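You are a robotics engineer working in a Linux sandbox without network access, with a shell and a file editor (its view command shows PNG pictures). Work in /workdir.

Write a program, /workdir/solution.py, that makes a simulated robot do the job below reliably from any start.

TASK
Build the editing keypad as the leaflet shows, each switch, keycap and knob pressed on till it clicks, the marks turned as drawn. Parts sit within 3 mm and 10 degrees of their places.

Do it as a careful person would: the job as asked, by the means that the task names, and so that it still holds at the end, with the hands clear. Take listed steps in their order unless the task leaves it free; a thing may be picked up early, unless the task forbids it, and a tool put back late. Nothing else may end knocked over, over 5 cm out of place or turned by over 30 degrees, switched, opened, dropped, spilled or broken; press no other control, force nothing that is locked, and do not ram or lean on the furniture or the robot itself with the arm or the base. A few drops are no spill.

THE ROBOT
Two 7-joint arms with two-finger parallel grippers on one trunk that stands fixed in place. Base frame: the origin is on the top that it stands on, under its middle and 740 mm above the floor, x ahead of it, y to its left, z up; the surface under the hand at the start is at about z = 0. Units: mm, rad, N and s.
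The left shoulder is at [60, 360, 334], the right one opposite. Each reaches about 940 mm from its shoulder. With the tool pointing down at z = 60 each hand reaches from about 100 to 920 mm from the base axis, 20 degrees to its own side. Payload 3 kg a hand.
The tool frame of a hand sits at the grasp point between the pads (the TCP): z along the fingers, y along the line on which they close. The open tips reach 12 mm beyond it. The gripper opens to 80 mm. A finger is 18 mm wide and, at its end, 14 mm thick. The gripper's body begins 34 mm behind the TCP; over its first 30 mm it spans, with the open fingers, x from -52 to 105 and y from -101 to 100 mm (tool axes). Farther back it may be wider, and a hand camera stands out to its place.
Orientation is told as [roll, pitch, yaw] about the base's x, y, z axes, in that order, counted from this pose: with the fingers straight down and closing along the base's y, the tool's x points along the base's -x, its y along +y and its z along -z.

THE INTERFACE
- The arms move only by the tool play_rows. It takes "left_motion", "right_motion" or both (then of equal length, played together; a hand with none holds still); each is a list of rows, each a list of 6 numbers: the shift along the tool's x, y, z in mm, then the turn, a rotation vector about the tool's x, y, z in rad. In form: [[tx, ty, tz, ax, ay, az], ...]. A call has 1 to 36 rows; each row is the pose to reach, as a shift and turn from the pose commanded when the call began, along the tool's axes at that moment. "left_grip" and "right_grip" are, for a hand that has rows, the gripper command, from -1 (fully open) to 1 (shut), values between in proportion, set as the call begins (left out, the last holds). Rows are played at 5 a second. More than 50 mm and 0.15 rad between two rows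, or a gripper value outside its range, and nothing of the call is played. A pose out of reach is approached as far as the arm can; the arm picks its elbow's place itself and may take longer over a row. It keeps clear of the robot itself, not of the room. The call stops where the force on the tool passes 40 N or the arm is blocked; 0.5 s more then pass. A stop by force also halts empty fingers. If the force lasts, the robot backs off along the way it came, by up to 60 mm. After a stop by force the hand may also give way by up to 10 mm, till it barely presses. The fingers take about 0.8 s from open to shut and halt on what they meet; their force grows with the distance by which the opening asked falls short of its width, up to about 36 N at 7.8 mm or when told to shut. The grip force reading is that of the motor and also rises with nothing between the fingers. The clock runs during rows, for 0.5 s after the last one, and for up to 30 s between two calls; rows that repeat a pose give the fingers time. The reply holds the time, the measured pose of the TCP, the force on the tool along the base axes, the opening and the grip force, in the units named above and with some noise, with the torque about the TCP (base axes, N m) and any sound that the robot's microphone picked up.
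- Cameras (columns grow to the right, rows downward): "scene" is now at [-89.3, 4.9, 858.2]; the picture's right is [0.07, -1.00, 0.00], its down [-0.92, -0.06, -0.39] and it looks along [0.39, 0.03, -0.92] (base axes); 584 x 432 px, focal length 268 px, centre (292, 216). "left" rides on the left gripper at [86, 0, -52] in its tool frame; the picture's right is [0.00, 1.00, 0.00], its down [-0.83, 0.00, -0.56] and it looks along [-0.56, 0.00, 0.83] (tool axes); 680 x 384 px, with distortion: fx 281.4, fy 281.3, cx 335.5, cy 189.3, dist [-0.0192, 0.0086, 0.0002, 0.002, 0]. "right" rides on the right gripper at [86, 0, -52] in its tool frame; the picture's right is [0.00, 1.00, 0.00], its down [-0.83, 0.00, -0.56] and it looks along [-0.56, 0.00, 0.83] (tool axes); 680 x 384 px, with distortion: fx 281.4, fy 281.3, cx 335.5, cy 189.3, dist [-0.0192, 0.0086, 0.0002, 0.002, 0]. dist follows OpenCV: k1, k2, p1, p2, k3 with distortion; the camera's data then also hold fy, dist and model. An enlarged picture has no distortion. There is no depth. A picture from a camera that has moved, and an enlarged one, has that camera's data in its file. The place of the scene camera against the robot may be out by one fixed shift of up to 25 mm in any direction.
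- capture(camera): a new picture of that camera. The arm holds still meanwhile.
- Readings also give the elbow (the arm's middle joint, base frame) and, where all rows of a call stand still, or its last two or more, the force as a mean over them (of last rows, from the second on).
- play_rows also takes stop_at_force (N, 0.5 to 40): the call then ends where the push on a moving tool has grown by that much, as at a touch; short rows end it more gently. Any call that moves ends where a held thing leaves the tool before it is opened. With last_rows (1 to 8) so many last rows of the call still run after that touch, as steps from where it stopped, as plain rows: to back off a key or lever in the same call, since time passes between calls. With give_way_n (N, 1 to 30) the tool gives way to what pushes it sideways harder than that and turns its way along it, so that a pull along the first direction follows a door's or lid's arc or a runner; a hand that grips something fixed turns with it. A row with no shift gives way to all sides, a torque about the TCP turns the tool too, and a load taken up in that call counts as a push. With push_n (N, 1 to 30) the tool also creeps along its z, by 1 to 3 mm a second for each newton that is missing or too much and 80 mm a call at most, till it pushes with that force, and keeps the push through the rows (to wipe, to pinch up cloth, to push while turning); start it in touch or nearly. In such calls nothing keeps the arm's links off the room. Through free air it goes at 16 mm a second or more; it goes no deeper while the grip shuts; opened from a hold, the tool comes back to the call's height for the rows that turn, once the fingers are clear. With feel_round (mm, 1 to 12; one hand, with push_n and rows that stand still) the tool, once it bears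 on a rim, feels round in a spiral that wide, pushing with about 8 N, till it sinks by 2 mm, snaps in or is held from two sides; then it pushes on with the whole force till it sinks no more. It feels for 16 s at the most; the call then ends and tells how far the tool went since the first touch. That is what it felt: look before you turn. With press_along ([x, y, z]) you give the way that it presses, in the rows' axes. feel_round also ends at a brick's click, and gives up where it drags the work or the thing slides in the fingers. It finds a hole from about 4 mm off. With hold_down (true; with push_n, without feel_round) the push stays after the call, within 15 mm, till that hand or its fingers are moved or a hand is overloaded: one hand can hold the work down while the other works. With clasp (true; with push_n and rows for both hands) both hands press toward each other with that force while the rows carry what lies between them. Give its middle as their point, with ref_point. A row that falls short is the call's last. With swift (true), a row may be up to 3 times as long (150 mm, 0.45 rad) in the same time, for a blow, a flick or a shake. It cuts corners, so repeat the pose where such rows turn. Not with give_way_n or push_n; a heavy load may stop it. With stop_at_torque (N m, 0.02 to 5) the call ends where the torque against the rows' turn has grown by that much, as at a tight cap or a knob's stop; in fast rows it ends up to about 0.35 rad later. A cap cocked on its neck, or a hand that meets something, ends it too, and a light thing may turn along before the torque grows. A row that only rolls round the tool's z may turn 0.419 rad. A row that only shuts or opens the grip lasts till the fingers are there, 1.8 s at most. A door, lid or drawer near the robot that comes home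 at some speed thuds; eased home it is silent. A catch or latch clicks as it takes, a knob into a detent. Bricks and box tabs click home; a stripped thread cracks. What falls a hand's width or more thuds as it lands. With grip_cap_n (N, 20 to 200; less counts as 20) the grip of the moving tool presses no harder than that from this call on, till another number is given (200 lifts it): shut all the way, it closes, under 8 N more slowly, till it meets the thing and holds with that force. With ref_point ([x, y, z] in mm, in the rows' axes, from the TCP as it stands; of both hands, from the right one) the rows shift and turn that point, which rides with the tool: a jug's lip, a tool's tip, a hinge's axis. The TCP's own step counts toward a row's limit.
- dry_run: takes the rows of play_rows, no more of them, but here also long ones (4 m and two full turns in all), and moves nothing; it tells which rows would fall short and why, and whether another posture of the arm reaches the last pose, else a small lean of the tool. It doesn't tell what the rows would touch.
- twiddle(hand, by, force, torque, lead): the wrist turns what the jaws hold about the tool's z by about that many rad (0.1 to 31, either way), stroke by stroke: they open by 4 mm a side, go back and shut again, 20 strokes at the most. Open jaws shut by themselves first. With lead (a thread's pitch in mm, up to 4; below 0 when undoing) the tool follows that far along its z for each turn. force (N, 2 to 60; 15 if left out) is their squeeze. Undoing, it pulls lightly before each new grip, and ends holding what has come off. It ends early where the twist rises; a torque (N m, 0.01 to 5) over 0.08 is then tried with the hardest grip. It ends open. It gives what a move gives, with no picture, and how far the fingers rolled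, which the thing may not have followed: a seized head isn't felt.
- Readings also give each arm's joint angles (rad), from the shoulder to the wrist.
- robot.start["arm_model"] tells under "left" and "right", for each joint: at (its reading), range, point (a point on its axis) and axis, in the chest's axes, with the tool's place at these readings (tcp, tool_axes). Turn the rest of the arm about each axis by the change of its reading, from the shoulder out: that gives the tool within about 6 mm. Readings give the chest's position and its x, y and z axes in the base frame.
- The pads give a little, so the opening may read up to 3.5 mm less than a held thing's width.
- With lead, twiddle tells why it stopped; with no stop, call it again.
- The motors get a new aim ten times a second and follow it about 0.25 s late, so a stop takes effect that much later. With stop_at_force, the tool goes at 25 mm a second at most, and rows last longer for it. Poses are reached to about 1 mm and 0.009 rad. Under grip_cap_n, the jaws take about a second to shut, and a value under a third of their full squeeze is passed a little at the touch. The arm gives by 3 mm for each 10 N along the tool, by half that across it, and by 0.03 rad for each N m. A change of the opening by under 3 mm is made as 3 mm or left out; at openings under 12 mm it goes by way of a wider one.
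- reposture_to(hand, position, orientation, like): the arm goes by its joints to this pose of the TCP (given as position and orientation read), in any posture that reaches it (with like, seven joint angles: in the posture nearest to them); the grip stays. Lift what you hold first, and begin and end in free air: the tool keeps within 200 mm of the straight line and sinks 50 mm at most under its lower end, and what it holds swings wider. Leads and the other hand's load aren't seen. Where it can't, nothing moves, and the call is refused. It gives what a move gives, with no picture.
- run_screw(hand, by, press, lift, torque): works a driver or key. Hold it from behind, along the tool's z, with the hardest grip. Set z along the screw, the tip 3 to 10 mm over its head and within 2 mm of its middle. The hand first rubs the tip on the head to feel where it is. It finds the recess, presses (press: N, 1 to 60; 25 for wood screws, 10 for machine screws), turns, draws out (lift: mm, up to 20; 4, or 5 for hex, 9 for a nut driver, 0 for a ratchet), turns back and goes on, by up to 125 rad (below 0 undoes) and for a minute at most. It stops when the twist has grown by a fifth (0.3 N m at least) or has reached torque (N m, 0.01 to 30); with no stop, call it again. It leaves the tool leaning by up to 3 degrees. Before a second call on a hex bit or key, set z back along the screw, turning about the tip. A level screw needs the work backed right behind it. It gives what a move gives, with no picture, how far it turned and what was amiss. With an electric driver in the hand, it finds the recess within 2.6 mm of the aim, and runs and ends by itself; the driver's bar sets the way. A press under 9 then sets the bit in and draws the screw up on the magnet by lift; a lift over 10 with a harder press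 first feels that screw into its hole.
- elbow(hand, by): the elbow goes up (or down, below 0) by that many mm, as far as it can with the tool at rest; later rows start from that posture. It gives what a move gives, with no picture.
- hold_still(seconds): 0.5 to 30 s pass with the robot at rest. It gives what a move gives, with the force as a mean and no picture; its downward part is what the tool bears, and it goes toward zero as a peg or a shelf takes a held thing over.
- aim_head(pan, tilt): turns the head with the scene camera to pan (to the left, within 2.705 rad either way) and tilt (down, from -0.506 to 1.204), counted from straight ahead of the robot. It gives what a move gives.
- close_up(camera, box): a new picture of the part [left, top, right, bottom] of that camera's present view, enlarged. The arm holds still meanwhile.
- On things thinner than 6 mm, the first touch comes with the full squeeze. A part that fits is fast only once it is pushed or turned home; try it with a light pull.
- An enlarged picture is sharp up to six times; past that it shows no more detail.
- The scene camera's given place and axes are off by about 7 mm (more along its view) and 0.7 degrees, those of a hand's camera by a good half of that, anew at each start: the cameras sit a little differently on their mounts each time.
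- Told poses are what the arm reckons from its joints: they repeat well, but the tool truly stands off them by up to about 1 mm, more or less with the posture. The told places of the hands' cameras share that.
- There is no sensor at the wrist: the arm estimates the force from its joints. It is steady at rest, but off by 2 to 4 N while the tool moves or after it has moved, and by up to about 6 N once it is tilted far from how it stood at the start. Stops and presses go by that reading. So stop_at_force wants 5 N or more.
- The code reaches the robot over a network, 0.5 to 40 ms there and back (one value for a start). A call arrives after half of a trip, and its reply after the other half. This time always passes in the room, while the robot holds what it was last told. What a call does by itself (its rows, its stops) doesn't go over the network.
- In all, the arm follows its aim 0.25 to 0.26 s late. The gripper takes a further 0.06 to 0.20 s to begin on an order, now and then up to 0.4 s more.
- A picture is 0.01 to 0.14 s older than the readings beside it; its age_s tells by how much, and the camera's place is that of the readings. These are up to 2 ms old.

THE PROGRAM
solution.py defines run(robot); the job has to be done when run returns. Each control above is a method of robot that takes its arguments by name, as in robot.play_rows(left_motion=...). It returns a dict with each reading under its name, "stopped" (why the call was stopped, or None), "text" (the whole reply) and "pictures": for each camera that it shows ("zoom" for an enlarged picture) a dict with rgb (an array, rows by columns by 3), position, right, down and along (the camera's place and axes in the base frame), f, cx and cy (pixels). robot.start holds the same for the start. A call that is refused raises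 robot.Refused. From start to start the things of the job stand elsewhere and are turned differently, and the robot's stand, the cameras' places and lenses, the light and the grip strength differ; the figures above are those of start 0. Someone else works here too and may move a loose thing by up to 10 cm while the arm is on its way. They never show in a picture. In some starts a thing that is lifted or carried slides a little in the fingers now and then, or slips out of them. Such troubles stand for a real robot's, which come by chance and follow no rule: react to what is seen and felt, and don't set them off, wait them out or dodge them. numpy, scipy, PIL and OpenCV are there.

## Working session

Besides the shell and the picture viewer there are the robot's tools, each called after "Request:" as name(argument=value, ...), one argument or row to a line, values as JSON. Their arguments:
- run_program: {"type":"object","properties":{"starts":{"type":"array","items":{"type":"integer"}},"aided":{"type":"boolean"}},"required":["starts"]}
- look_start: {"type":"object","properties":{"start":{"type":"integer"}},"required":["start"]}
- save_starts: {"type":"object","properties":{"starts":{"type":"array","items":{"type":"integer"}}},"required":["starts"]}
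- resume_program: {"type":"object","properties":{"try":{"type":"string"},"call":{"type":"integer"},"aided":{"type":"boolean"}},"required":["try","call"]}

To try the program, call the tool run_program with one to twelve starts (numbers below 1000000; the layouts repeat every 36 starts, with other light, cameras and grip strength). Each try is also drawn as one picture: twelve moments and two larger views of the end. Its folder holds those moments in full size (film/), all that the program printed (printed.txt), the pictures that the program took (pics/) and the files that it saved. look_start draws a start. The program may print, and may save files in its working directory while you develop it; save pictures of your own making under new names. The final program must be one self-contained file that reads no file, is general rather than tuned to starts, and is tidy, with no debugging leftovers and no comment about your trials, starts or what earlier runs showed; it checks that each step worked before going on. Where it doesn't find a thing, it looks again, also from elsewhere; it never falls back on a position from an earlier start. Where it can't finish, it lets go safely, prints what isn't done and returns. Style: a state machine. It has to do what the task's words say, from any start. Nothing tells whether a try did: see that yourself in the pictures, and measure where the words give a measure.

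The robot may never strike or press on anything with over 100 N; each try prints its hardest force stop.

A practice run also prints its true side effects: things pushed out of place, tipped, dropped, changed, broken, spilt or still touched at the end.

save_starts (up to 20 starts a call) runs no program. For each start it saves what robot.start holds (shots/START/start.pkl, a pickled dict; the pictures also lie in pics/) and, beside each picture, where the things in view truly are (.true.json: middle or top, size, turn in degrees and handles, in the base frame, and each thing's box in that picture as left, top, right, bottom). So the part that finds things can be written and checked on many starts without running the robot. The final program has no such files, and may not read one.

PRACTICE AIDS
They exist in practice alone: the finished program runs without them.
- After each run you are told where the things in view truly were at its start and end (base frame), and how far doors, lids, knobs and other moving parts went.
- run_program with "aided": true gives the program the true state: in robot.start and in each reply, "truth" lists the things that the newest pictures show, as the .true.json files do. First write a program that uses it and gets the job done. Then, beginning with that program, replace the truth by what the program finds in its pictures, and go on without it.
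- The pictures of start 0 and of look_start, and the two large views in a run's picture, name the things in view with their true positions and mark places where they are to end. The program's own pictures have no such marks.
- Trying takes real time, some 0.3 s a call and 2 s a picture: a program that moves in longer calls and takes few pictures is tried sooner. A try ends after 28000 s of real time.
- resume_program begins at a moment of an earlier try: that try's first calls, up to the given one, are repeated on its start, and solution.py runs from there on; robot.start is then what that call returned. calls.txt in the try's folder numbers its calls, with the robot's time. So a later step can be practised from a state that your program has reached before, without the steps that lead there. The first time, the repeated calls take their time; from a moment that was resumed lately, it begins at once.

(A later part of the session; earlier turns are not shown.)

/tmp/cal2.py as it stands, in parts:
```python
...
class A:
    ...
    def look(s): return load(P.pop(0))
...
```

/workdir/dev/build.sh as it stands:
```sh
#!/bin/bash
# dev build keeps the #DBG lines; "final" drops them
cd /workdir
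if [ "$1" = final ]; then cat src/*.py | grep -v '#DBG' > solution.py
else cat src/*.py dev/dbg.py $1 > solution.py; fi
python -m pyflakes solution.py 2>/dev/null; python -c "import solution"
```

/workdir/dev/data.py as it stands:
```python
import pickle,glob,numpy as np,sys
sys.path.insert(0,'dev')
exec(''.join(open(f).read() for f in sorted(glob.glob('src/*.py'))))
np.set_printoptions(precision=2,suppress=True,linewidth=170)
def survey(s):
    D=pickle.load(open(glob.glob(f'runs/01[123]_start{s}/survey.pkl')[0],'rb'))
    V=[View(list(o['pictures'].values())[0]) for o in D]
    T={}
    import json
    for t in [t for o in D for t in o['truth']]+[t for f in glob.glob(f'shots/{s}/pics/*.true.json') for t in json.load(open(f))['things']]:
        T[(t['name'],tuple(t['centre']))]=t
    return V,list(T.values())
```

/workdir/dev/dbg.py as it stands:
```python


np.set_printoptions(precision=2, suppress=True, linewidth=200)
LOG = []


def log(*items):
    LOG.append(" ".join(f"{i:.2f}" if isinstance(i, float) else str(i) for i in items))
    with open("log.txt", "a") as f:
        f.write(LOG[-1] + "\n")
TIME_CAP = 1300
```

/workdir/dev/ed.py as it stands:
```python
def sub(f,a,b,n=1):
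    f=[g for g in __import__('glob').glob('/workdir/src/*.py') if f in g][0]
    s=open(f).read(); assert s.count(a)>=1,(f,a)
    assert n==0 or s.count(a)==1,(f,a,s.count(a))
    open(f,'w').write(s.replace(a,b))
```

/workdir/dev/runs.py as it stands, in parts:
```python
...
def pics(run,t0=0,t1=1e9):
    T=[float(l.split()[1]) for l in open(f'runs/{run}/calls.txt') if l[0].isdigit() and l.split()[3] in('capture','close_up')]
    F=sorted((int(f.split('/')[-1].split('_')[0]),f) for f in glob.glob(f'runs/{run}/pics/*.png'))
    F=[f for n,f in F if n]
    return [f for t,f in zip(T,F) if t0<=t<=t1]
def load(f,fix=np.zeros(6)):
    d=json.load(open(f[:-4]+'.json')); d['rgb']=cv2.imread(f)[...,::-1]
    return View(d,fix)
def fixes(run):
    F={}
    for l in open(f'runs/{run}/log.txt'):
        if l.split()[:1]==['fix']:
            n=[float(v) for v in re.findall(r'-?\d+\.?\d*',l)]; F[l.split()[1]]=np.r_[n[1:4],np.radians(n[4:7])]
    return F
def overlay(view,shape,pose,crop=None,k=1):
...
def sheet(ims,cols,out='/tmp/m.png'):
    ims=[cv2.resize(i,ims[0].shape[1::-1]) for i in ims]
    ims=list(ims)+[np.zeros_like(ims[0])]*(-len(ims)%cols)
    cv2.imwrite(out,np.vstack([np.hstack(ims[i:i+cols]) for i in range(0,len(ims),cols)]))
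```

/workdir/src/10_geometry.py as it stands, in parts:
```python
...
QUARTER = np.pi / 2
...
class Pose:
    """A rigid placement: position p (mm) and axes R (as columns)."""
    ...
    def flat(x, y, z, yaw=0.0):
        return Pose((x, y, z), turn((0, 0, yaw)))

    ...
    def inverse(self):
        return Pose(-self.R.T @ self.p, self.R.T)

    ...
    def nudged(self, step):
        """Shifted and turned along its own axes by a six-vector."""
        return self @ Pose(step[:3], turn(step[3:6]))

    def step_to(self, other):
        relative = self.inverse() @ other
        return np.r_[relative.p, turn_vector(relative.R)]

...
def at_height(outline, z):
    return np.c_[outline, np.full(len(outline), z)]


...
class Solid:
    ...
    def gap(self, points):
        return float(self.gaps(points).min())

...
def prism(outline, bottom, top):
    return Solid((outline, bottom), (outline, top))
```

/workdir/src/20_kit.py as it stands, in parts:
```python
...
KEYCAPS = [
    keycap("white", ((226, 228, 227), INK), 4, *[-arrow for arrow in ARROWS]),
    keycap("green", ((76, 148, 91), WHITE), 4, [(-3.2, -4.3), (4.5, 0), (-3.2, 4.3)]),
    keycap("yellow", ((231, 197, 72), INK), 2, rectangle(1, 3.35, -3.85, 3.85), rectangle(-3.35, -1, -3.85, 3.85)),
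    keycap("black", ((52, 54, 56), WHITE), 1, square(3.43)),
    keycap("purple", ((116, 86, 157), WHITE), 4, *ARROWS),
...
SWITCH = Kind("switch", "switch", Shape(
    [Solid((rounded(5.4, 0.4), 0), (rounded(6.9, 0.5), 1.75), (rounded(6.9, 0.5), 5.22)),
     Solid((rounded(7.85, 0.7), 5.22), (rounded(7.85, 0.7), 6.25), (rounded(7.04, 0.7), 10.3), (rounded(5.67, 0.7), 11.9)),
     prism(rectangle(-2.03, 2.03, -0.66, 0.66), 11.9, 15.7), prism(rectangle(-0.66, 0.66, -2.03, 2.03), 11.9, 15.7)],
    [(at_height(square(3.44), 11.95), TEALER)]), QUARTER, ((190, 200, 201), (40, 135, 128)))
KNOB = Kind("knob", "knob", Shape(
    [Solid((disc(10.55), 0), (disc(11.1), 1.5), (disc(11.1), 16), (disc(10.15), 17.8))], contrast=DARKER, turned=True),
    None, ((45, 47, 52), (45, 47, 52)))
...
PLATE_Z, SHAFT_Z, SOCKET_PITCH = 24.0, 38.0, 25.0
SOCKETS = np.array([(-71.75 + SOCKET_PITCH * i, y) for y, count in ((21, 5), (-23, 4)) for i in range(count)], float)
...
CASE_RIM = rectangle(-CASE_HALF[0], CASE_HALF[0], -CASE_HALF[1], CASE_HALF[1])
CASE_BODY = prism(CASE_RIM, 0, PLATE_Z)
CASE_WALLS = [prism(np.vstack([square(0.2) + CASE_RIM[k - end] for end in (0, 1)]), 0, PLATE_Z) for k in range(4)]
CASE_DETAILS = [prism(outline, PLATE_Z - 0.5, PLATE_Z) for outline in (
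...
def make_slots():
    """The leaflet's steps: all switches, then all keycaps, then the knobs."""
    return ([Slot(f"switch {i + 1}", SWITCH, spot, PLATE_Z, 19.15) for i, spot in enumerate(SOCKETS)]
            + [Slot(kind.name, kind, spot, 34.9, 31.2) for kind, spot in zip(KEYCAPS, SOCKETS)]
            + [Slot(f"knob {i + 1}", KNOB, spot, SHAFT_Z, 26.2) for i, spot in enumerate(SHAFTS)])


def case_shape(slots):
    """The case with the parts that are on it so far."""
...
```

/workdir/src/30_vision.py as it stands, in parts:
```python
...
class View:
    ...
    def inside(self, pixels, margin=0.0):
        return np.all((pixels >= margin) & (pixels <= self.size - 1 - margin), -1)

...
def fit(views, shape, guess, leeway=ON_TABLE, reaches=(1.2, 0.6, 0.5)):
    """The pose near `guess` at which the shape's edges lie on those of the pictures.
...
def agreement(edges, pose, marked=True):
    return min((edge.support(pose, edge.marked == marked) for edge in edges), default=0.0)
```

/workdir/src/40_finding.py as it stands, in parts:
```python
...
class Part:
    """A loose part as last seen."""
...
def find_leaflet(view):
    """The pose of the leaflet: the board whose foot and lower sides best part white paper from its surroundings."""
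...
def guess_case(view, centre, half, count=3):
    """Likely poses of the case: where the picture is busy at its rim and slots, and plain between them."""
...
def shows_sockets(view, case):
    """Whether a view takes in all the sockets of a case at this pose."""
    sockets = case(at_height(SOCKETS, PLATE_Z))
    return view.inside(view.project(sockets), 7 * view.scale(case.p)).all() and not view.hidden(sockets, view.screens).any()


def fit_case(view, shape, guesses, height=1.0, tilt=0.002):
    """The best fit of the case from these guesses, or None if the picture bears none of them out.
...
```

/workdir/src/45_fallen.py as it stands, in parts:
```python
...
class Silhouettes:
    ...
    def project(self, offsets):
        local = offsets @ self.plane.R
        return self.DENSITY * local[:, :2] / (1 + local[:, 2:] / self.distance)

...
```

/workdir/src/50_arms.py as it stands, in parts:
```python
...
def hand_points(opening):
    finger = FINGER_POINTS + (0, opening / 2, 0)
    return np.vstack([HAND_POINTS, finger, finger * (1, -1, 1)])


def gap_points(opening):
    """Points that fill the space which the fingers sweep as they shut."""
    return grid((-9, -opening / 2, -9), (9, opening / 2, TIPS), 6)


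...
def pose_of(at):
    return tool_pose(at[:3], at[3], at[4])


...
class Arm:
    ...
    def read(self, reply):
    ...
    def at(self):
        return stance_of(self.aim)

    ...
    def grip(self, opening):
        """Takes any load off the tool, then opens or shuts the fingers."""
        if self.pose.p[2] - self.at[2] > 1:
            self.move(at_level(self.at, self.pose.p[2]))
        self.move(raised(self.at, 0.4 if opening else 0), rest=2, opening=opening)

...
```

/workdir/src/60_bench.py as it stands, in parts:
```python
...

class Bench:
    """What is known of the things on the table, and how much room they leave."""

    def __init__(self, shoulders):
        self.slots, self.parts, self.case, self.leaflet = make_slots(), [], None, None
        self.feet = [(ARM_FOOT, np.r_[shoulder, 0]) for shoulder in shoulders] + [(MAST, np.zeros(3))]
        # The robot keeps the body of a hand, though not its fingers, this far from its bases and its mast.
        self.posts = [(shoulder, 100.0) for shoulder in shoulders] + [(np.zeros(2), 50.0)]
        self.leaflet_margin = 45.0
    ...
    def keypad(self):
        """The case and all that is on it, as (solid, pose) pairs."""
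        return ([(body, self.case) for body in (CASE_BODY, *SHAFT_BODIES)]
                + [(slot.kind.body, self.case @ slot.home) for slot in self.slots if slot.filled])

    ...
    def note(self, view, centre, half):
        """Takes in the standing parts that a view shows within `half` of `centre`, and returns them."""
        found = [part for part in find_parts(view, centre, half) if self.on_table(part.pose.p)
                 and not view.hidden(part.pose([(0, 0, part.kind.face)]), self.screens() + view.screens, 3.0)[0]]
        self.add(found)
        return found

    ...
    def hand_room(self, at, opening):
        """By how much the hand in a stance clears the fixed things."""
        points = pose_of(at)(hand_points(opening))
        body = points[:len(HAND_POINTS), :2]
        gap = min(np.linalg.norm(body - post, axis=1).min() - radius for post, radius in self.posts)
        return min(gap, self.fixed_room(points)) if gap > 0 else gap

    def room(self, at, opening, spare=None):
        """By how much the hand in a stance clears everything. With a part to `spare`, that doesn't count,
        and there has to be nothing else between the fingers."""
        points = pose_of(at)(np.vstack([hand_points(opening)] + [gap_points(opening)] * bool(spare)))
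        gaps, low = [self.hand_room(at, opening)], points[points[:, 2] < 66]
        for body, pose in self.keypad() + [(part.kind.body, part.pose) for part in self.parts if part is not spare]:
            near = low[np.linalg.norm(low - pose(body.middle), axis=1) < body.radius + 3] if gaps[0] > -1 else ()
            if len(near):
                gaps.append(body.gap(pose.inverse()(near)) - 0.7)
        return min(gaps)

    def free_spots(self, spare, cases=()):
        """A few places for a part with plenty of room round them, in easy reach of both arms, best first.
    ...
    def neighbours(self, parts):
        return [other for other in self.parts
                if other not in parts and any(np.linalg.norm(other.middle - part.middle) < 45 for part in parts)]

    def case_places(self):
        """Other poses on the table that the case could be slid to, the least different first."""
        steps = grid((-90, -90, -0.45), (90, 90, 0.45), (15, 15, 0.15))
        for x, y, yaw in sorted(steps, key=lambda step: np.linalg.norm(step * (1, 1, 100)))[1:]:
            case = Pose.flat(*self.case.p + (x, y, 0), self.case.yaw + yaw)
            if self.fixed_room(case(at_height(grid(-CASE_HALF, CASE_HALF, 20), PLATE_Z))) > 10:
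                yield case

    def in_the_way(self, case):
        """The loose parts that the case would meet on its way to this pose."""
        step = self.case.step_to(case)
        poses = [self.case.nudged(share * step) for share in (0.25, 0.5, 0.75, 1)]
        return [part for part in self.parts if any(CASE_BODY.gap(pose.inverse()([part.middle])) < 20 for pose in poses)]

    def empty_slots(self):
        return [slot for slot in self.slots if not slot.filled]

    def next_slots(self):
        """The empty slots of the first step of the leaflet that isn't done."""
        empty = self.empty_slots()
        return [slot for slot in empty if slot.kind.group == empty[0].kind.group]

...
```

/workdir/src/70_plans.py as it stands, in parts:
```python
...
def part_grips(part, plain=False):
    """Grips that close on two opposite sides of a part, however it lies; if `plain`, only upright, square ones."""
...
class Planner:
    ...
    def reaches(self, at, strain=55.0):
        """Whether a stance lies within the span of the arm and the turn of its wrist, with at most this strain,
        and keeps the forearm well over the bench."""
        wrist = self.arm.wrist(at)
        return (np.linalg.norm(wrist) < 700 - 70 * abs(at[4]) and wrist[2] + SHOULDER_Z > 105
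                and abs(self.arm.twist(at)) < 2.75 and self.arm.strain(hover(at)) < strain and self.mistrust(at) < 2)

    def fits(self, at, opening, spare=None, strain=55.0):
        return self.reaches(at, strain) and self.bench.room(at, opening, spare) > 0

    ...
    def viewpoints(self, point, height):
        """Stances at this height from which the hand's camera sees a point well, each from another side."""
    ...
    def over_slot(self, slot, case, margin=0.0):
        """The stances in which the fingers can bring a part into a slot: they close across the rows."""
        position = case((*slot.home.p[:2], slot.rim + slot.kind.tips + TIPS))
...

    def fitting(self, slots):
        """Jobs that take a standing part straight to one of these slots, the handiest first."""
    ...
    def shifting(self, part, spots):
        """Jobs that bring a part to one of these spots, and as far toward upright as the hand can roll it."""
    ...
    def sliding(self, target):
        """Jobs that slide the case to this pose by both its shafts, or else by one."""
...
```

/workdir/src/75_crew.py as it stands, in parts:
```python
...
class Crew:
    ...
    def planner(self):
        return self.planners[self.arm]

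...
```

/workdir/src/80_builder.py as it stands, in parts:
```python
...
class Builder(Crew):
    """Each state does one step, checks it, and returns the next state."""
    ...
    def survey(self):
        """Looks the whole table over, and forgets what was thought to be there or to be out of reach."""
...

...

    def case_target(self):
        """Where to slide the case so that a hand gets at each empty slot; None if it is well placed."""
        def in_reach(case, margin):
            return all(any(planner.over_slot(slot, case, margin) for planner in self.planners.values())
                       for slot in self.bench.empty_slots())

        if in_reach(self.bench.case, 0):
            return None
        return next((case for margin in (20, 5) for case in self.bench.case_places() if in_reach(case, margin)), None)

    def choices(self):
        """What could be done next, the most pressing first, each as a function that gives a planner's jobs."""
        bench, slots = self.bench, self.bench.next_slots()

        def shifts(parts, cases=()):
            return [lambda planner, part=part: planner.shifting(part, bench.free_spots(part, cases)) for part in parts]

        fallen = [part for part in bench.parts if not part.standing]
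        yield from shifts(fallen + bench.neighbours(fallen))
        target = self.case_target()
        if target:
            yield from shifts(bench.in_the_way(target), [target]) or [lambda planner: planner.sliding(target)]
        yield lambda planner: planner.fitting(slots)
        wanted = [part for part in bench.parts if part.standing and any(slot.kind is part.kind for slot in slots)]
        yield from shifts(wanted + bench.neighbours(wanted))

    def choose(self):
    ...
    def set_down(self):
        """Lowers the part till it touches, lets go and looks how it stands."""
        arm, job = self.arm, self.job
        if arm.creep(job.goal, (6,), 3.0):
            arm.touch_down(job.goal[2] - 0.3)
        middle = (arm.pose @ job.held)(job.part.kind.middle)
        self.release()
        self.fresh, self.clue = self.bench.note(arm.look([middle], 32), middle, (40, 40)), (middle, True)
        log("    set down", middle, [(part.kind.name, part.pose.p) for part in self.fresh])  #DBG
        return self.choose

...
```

```bash
cd /workdir; cat > /tmp/e.py <<'E'
import sys; sys.path.insert(0,'dev')
from ed import sub
sub('75_','''            guesses = [guess for guess in guess_case(view, case.p, (110, 110))
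                       if view.inside(view.project(guess(at_height(SOCKETS, PLATE_Z)))).all()]
''','''            guesses = [guess for guess in guess_case(view, case.p, (110, 110)) if shows_sockets(view, guess)]
''')
E
python /tmp/e.py; for s in 12 43; do grep -n -B3 -A3 -E "case \[.*\[ *-?(2[0-9]\.|[0-9.]+ +-?2[0-9]\.)" runs/028_start$s/log.txt | cut -c1-130 | head -24; done
```

```text
141-      x left [144.22  96.18  41.5   -1.79   0.  ] 6 row 9 (row 9: joint 4 at its end (1 is at the shoulder); short by 25.0 mm 
142-  JOB left case [143.79  94.22  43.6   -1.79  -0.3 ] -> None [170.68  71.47  43.6   -2.09  -0.3 ] 1
143-slide 245.30
144:    case [164.08 182.78  -0.11] -102.47 [ 5.37 25.03 -0.4 ]
145-choose 249.80
146-      x left [330.   0. 200.   0.   0.] 1 row 2, 3, 4 (row 2: joint 6, 7 at its end (1 is at the shoulder); short by 56.0 mm a
147-      x left [330.   0. 200.   0.   0.] 3 row 2, 3, 4, 5, 6, 7 (row 2: joint 5, 6 at its end (1 is at the shoulder); short by 
--
166-    case [164.41 182.32  -0.22] -102.35 [ 0.33 -0.47 -0.1 ]
167-    creep [-0.68 -0.14  0.3 ] [-0.    0.11  0.03]
168-    gripped 0.30 0.00
169:    case [158.91 157.73  -0.38] -102.41 [ -5.51 -24.59  -0.17]
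170-choose 306.70
171-    case [158.62 157.54   0.4 ] -102.40 [-0.28 -0.18  0.79]
172-    case [158.74 157.8    0.57] -102.30 [0.12 0.26 0.16]
--
186-    fix left 6 [ 4.03 -1.37 -0.66] [ 0.04 -0.51  0.3 ] [159.01 157.79   0.22] -102.45 0.02 True
187-  JOB left case [143.53  92.34  41.5   -1.79   0.  ] -> None [169.82  69.74  40.9   -2.09   0.  ] 1
188-slide 325.20
189:    case [164.3  182.68  -0.36] -102.38 [ 5.29 24.89 -0.58]
190-choose 330.60
191-  JOB left case [148.91 117.21  41.5   -1.79   0.  ] -> None [166.96 100.42  41.5   -2.24   0.  ] 1
192-slide 338.20
193-    case [164.85 182.47  -0.27] -102.52 [ 0.54 -0.21  0.09]
89-    fix left 6 [-1.81 -3.61 -1.07] [-0.37 -0.    0.02] [223.87 177.91   0.54] -84.33 0.03 True
90-  JOB left case [229.52 110.89  41.5   -1.47   0.  ] -> None [234.53  81.19  40.94  -1.62   0.  ] 1
91-slide 194.00
92:    case [221.61 202.6    0.41] -84.33 [-2.26 24.68 -0.13]
93-choose 199.50
94-  JOB left knob [316.41  96.41  16.5   -1.57   0.  ] -> None [320.    10.    16.5   -1.47  -0.  ] 1
95-approach 206.40
--
109-    creep [0.15 0.52 0.1 ] [ 0.11 -0.11  0.18]
110-    gripped 0.10 0.00
111-   ASTRAY [ 0.1   0.38  8.7   0.   -0.    0.  ] [ 2.85  0.48 -1.54  2.97  1.29  0.5  -1.4 ] {'stopped': None, 'left hand out o
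112:    case [224.16 177.6    0.37] -84.29 [  2.56 -24.95  -0.17]
113-choose 245.40
114-    case [223.99 177.75   0.19] -84.37 [-0.17  0.15 -0.18]
115-    case [223.78 177.63   0.99] -84.45 [-0.21 -0.12  0.8 ]
--
129-    fix left 6 [-1.89 -3.74 -1.1 ] [-0.37 -0.    0.02] [223.91 177.83   0.36] -84.30 0.02 True
130-  JOB left case [229.59 110.81  41.5   -1.47   0.  ] -> None [234.78  80.49  41.51  -1.62   0.  ] 1
131-slide 264.40
132:    case [221.59 203.17   0.31] -84.27 [-2.32 25.33 -0.04]
133-choose 269.80
134-  JOB left case [227.31 136.15  41.5   -1.47   0.  ] -> None [272.31 106.15  41.5   -1.47   0.  ] 1
135-slide 276.40
136:    case [219.03 227.6    0.27] -84.26 [-2.56 24.43 -0.05]
```

```bash
cd /workdir; cat > /tmp/a.py <<'E'
exec(open('/workdir/dev/runs.py').read())
ims=[]
for run,t,c in (('028_start12',(245,250),(158.71,157.66,-102.5)),('028_start12',(325,331),(159.0,157.8,-102.45)),('028_start43',(194,200),(223.87,177.91,-84.33)),('028_start43',(264,270),(223.87,177.91,-84.33))):
    f=pics(run,*t)[-1]; v=load(f,fixes(run)['left']); case=Pose.flat(c[0],c[1],0,np.radians(c[2])); sh=case_shape(make_slots())
    r=fit_case(v,sh,[case]); out=[]
    for way in (0,-1,1):
        g=case@Pose((way*25,0,0))
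        pose,_=fit([v],sh,g,np.array([8,8,1,1e-5,1e-5,.05]),(5,2.5,1.2)); pose,e=fit([v],sh,pose,np.array([2,2,1,.002,.002,.02]),(.8,.5))
        out.append((round(agreement(e,pose),2),round(agreement(e,pose,False),2),bool(shows_sockets(v,g))))
    print(f,r.p-case.p,out); ims.append(overlay(v,sh,case))
sheet(ims,2)
E
python /tmp/a.py
```

```text
runs/028_start12/pics/255_left.png [ 0.44  1.01 -0.17] [(0.89, 0.99, False), (0.95, 0.65, False), (0.51, 0.62, False)]
runs/028_start12/pics/324_left.png [0.08 0.9  0.07] [(0.85, 0.99, False), (0.95, 0.65, False), (0.56, 0.63, False)]
runs/028_start43/pics/188_left.png [0.24 0.12 0.48] [(0.74, 0.98, False), (0.81, 0.64, False), (0.51, 0.64, False)]
runs/028_start43/pics/252_left.png [0.33 0.55 0.42] [(0.78, 0.97, False), (0.95, 0.63, False), (0.54, 0.67, False)]
```

View /tmp/m.png

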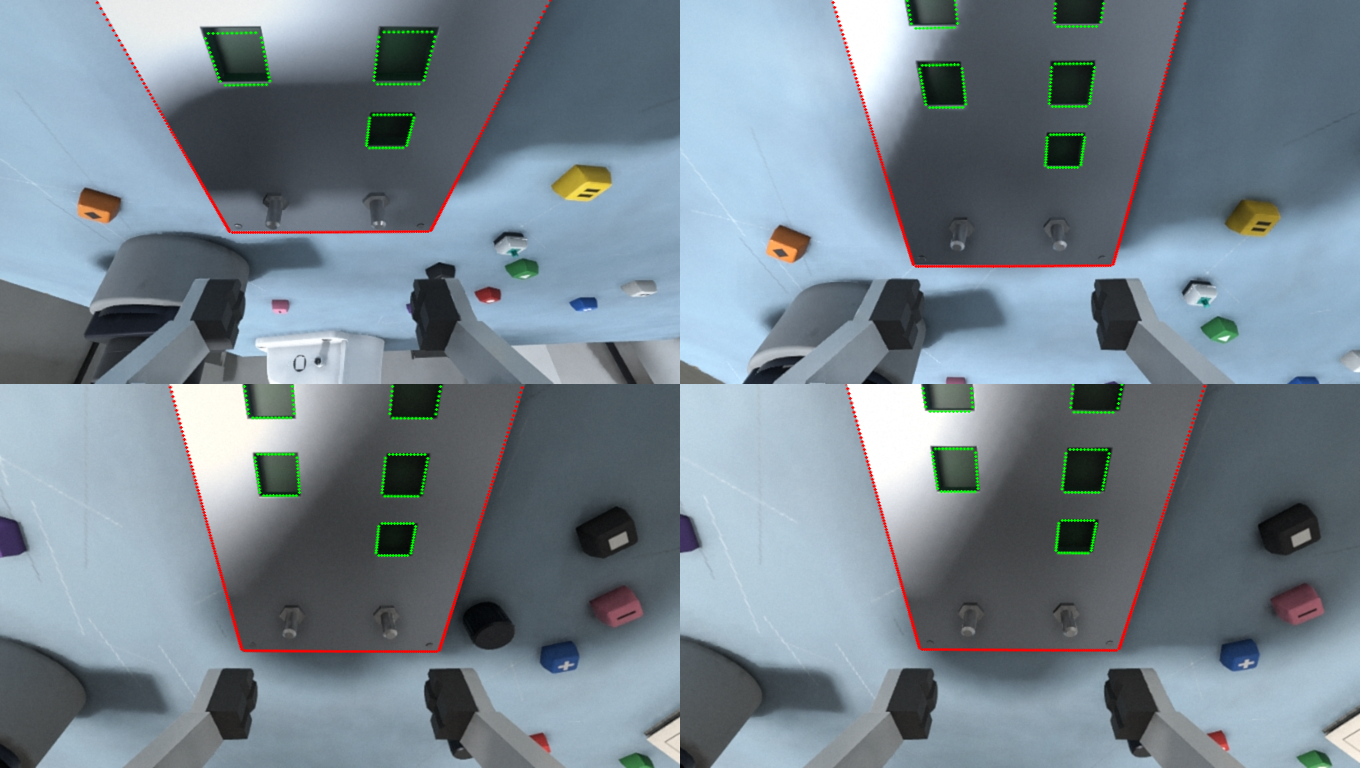

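```bash
cd /workdir; cat > dev/offline.py <<'E'
exec(open('/workdir/dev/runs.py').read())
class Fake:
    Refused=Exception
    def __init__(s,n): s.start=pickle.load(open(f'shots/{n}/start.pkl','rb'))
def world(s):
    V,T=survey(s); b=Builder(Fake(s)); B=b.bench
    B.leaflet,B.leaflet_margin=find_leaflet(V[0]),9.0
    for t in T:
        c=t['centre']; n=t['name']
        if 'leaflet' in n: continue
        k=SWITCH if 'switch' in n else KNOB if 'knob' in n else next((k for k in KEYCAPS if k.name in n),None)
        if k: B.parts.append(Part(k,Pose.flat(c[0],c[1],0,np.radians(t['yaw'])),1))
        else: tc=t
    g=[Pose.flat(*tc['centre'][:2],0,np.radians(tc['yaw'])+k*QUARTER) for k in range(4)]
    B.case=g[0]
    return b,tc
E
cat > /tmp/a.py <<'E'
exec(open('/workdir/dev/offline.py').read())
import time
for s in range(20):
    b,tc=world(s); B=b.bench; parts=list(B.parts); out=[]
    tg=b.case_target()
    if tg: out.append(f"slide {B.case.step_to(tg)[[0,1,5]]}"); B.case=tg
    for p in parts:
        B.parts=[p]
        if any(pl.fits(g.at,g.gape,p,15) for pl in b.planners.values() for g in part_grips(p,True)): continue
        r=[]
        for a,pl in b.planners.items():
            t=time.time(); j=next(pl.shifting(p,B.free_spots(p)),None); t=time.time()-t
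            n=sum(pl.fits(g.at,g.gape,p) for g in part_grips(p))
            r.append(f"{a.side[0]}:{n}"+(f"(p{j.grip.at[4]:.2f} a{j.grip.aside:.0f} w{j.grip.awkwardness:.1f})" if j else "")+(f" {t:.1f}s" if t>1.5 else ""))
        if any(':0' in x or int(re.findall(r':(\d+)',x)[0])<25 for x in r): out.append(f"{p.kind.name[:5]}({p.pose.p[0]:.0f},{p.pose.p[1]:.0f}) "+' '.join(r))
    print(s,f"case({tc['centre'][0]:.0f},{tc['centre'][1]:.0f},{tc['yaw']:.0f})",' | '.join(out))
E
python /tmp/a.py
```

```text
0 case(335,165,-165) 
1 case(169,-67,-128) slide [ 2.59 21.06  0.15]
2 case(329,152,86) blue (147,280) l:6(p0.85 a-25 w2.3) r:3(p-0.50 a26 w1.8) | switc(323,435) l:1733(p-0.30 a0 w0.4) r:0
3 case(292,54,170) switc(482,411) l:514(p-0.30 a0 w0.4) r:0
4 case(299,189,-93) switc(160,297) l:3(p0.85 a13 w2.7) r:2(p0.85 a26 w3.1)
5 case(219,-44,162) 
6 case(280,190,-90) 
7 case(228,258,-112) slide [10.96 52.96  0.  ]
8 case(187,-74,-23) slide [33.48 -2.09 -0.  ]
9 case(291,54,-96) switc(494,282) l:352(p-0.30 a0 w0.4) r:16(p0.00 a0 w0.9)
10 case(280,90,-90) switc(175,359) l:26(p0.85 a-27 w2.2) r:1(p-0.50 a27 w1.8)
11 case(188,-76,88) 
12 case(139,194,-111) slide [20.51 72.14 -0.45] | yello(257,158) l:0 1.7s r:0 | switc(257,236) l:7(p-0.50 a-13 w2.4) r:7(p-0.30 a0 w1.6)
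13 case(216,152,-82) slide [16.94 12.77 -0.15]
14 case(340,118,-168) 
15 case(302,64,-105) knob(441,280) l:237(p-0.30 a0 w0.4) r:14(p-0.50 a13 w0.9) | switc(162,307) l:30(p0.85 a-28 w1.5) r:9(p-0.50 a27 w1.8)
16 case(239,6,6) switc(302,454) l:1547(p-0.30 a0 w0.4) r:0 | switc(77,248) l:11(p0.85 a27 w1.9) r:1(p-0.50 a-26 w2.2)
17 case(225,112,-86) black(464,-65) l:23(p0.85 a0 w1.4) r:23(p0.85 a0 w1.4)
18 case(152,163,9) slide [ 42.1  -21.85   0.15]
19 case(284,177,-82) switc(168,303) l:2(p0.85 a26 w3.5) r:2(p-0.50 a-13 w2.4)
```

```bash
cd /workdir; cat > /tmp/e.py <<'E'
import sys; sys.path.insert(0,'dev')
from ed import sub
sub('60_','''        points = pose_of(at)(np.vstack([hand_points(opening)] + [gap_points(opening)] * bool(spare)))
        gaps, low = [self.hand_room(at, opening)], points[points[:, 2] < 66]
        for body, pose in self.keypad() + [(part.kind.body, part.pose) for part in self.parts if part is not spare]:
            near = low[np.linalg.norm(low - pose(body.middle), axis=1) < body.radius + 3] if gaps[0] > -1 else ()
            if len(near):
                gaps.append(body.gap(pose.inverse()(near)) - 0.7)
        return min(gaps)
''','''        gap = self.hand_room(at, opening)
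        things = self.keypad() + [(part.kind.body, part.pose) for part in self.parts if part is not spare]
        return min(gap, *clearances(at, opening, things, bool(spare))) if gap > -1 else gap

    def blockers(self, grip, spare):
        """The other loose parts that are in the way of a grip on one."""
        others = [part for part in self.parts if part is not spare]
        gaps = clearances(grip.at, grip.gape, [(part.kind.body, part.pose) for part in others], True)
        return [part for part, gap in zip(others, gaps) if gap < 0]
''')
sub('60_','''class Bench:''','''def clearances(at, opening, things, shutting):
    """By how much the hand in a stance clears each of these low (solid, pose) pairs, also while `shutting`."""
    points = pose_of(at)(np.vstack([hand_points(opening)] + [gap_points(opening)] * shutting))
    low = points[points[:, 2] < 66]
    for body, pose in things:
        near = low[np.linalg.norm(low - pose(body.middle), axis=1) < body.radius + 3]
        yield body.gap(pose.inverse()(near)) - 0.7 if len(near) else np.inf


class Bench:''')
sub('20_','''CASE_WALLS =''','''KEYPAD_BODY = prism(CASE_RIM * 1.04, 0, 45)  # with room for all that goes on the case
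CASE_WALLS =''')
sub('80_','''    def case_target(self):
        """Where to slide the case so that a hand gets at each empty slot; None if it is well placed."""
        def in_reach(case, margin):
            return all(any(planner.over_slot(slot, case, margin) for planner in self.planners.values())
                       for slot in self.bench.empty_slots())

        if in_reach(self.bench.case, 0):
            return None
        return next((case for margin in (20, 5) for case in self.bench.case_places() if in_reach(case, margin)), None)

    def choices(self):
        """What could be done next, the most pressing first, each as a function that gives a planner's jobs."""
        bench, slots = self.bench, self.bench.next_slots()

        def shifts(parts, cases=()):
            return [lambda planner, part=part: planner.shifting(part, bench.free_spots(part, cases)) for part in parts]

        fallen = [part for part in bench.parts if not part.standing]
        yield from shifts(fallen + bench.neighbours(fallen))
        target = self.case_target()
        if target:
            yield from shifts(bench.in_the_way(target), [target]) or [lambda planner: planner.sliding(target)]
        yield lambda planner: planner.fitting(slots)
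        wanted = [part for part in bench.parts if part.standing and any(slot.kind is part.kind for slot in slots)]
        yield from shifts(wanted + bench.neighbours(wanted))
''','''    def in_reach(self, case, margin):
        """Whether some hand gets at each empty slot of a case at this pose."""
        return all(any(planner.over_slot(slot, case, margin) for planner in self.planners.values())
                   for slot in self.bench.empty_slots())

    def shifts(self, parts, cases=()):
        """The choices of moving one of these parts to a free spot."""
        return [lambda planner, part=part: planner.shifting(part, self.bench.free_spots(part, cases)) for part in parts]

    def slides(self, places):
        """The choices of sliding the case to the first of these places that is in reach, or of clearing its way."""
        target = next((case for margin in (20, 5) for case in places if self.in_reach(case, margin)), None)
        if target is None:
            return []
        return self.shifts(self.bench.in_the_way(target), [target]) or [lambda planner: planner.sliding(target)]

    def clearings(self, part):
        """The choices that make room for a hand at a part: moving other parts aside, or else the case."""
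        def leaves_room(case, grip):
            return min(clearances(grip.at, grip.gape, [(KEYPAD_BODY, case)], True)) > 0

        bench = self.bench
        ways = [grip for grip in part_grips(part) if any(planner.reaches(grip.at) for planner in self.planners.values())
                and bench.hand_room(grip.at, grip.gape) > 0]
        blockers = [bench.blockers(grip, part) for grip in ways if leaves_room(bench.case, grip)]
        yield from self.shifts(min(filter(None, blockers), key=len, default=[]))
        if part.bottom < 3 and ways:
            ways = ways[::len(ways) // 8 + 1]
            yield from self.slides([case for case in bench.case_places()
                                    if 2 * sum(leaves_room(case, grip) for grip in ways) >= len(ways)])

    def choices(self):
        """What could be done next, the most pressing first, each as a function that gives a planner's jobs."""
        bench, slots = self.bench, self.bench.next_slots()
        fallen = [part for part in bench.parts if not part.standing]
        wanted = [part for part in bench.parts if part.standing and any(slot.kind is part.kind for slot in slots)]
        yield from self.shifts(fallen + bench.neighbours(fallen))
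        if not self.in_reach(bench.case, 0):
            yield from self.slides(list(bench.case_places()))
        yield lambda planner: planner.fitting(slots)
        yield from self.shifts(wanted + bench.neighbours(wanted))
        for part in fallen + wanted:
            yield from self.clearings(part)
''')
sub('80_','''        self.fresh, self.clue = self.bench.note(arm.look([middle], 32), middle, (40, 40)), (middle, True)
''','''        self.fresh = self.bench.note(arm.look([middle], 32), middle, (40, 40))
        self.clue = self.clue if self.fresh else (middle, True)
''')
E
python /tmp/e.py; cat > /tmp/a.py <<'E'
exec(open('/workdir/dev/offline.py').read())
import time
for s,xy in ((18,(129,256)),(19,(163,308)),(4,(155,300)),(2,(143,284))):
    b,tc=world(s); B=b.bench
    if s==18: B.case=B.case.nudged(np.array([42.1,-21.85,0,0,0,.15]))
    B.parts=[p for p in B.parts if np.linalg.norm(p.pose.p[:2]-xy)>25 and CASE_BODY.gap(B.case.inverse()([p.middle]))>10]
    p=Part(KEYCAPS[1],Pose.flat(*xy,0,.3),1); B.parts.append(p)
    print(s,[sum(pl.fits(g.at,g.gape,p) for g in part_grips(p)) for pl in b.planners.values()])
    t=time.time()
    for c in b.clearings(p):
        for pl in b.planners.values():
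            j=next(iter(c(pl)),None)
            if j: print('  ',pl.arm.side,j.part and j.part.kind.name,j.grip.at,j.goal)
    print('  t',time.time()-t)
    for pt in (p.middle,B.case((0,0,24)),np.array([104,460,8.]),np.array([5,90,8.]),np.array([480,400,8.])):
      if s==4:
        for pl in b.planners.values():
            t=time.time(); vs=list(itertools.islice(pl.viewpoints(pt,pt[2]+85),4)); print('   ',pt,pl.arm.side,[tuple(np.round(np.r_[v[:2]-pt[:2],v[3:]],1).tolist()) for v in vs],round(time.time()-t,2))
E
python /tmp/a.py
```

```text
18 [np.int64(0), np.int64(0)]
   left yellow keycap [221.    30.    13.3    3.14   0.  ] [310.   -70.    13.3    5.02   0.  ]
   right yellow keycap [221.    30.    13.3    3.14   0.  ] [310.   -70.    13.3    1.88   0.  ]
   left switch [282.    84.    13.3    4.56   0.  ] [380.    10.    13.3    5.02   0.  ]
   right switch [282.    84.    13.3    1.41   0.  ] [380.    10.    13.3    1.88   0.  ]
   left purple keycap [319.   110.    13.3   -0.93   0.  ] [380.   170.    13.3    5.02   0.  ]
   right purple keycap [319.   110.    13.3   -4.07   0.  ] [380.   170.    13.3    1.88   0.  ]
  t 4.186004161834717
19 [np.int64(0), np.int64(0)]
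   left yellow keycap [383.   131.    13.3    0.56   0.  ] [340.   -50.    13.3   -1.43   0.  ]
   right yellow keycap [383.   131.    13.3    0.56   0.  ] [340.   -50.    13.3    1.71   0.  ]
   left purple keycap [374.   209.    13.3    1.45   0.  ] [340.   -50.    13.3    0.14   0.  ]
   right purple keycap [374.   209.    13.3    1.45   0.  ] [340.   -50.    13.3    0.14   0.  ]
   left switch [396.   274.    13.3   -0.31   0.  ] [340.   -50.    13.3   -1.43   0.  ]
   right switch [396.   274.    13.3   -0.31   0.  ] [340.   -50.    13.3    1.71   0.  ]
  t 3.4416768550872803
4 [np.int64(0), np.int64(0)]
   left red keycap [323.    45.    13.3    0.63   0.  ] [310.   -10.    13.3   -1.62   0.  ]
   right red keycap [323.    45.    13.3    0.63   0.  ] [310.   -10.    13.3    1.52   0.  ]
  t 1.6203696727752686
    [155.  300.    5.4] left [(50.0, -25.0, -0.6, 0.6), (-25.0, -125.0, -0.6, 0.6), (125.0, -50.0, -2.5, -0.2), (75.0, -125.0, 0.9, -0.2)] 0.04
    [155.  300.    5.4] right [(25.0, -75.0, -0.1, 0.2), (100.0, -25.0, 1.4, 0.2), (100.0, -50.0, 4.2, 0.2)] 0.1
    [299. 189.  24.] left [(0.0, 0.0, -0.6, 0.2), (0.0, 0.0, 0.9, 0.2), (0.0, -25.0, -2.5, 0.2), (0.0, -75.0, -3.4, 0.2)] 0.04
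    [299. 189.  24.] right [(0.0, 0.0, 1.2, 0.2), (0.0, 0.0, -0.3, 0.2), (0.0, 0.0, 3.1, 0.2), (-25.0, 50.0, 4.0, 0.2)] 0.04
    [104. 460.   8.] left [(75.0, 25.0, 1.2, 0.6), (50.0, 100.0, 0.2, 0.6), (125.0, 50.0, -1.6, -0.2)] 0.07
    [104. 460.   8.] right [] 0.08
    [ 5. 90.  8.] left [(75.0, 0.0, -0.3, 0.6), (-100.0, 0.0, -4.6, 0.2), (-100.0, 0.0, -1.0, -0.2), (-75.0, 100.0, -2.8, 0.6)] 0.1
    [ 5. 90.  8.] right [(0.0, 50.0, 0.9, 0.2), (50.0, 25.0, 1.7, 0.2), (25.0, 25.0, 4.5, -0.2), (75.0, 0.0, 3.6, -0.2)] 0.06
    [480. 400.   8.] left [(0.0, 0.0, 0.1, 0.2), (0.0, 0.0, -2.7, 0.2), (-50.0, 25.0, -1.8, 0.2), (-25.0, -50.0, 0.9, -0.2)] 0.05
    [480. 400.   8.] right [(-50.0, -75.0, 3.0, 0.2), (-25.0, -100.0, -0.4, 0.2)] 0.06
2 [np.int64(0), np.int64(0)]
   left None [334.69 219.02  41.5    4.64   0.  ] [349.69 219.02  41.5   -1.64   0.  ]
   right None [334.69 219.02  41.5    1.5    0.  ] [349.69 219.02  41.5    1.5    0.  ]
  t 1.0590863227844238
```

```bash
cd /workdir; sed -i 's/TIME_CAP = 1300/TIME_CAP = 1800/' dev/dbg.py; dev/build.sh; nproc
```

```text
2
```

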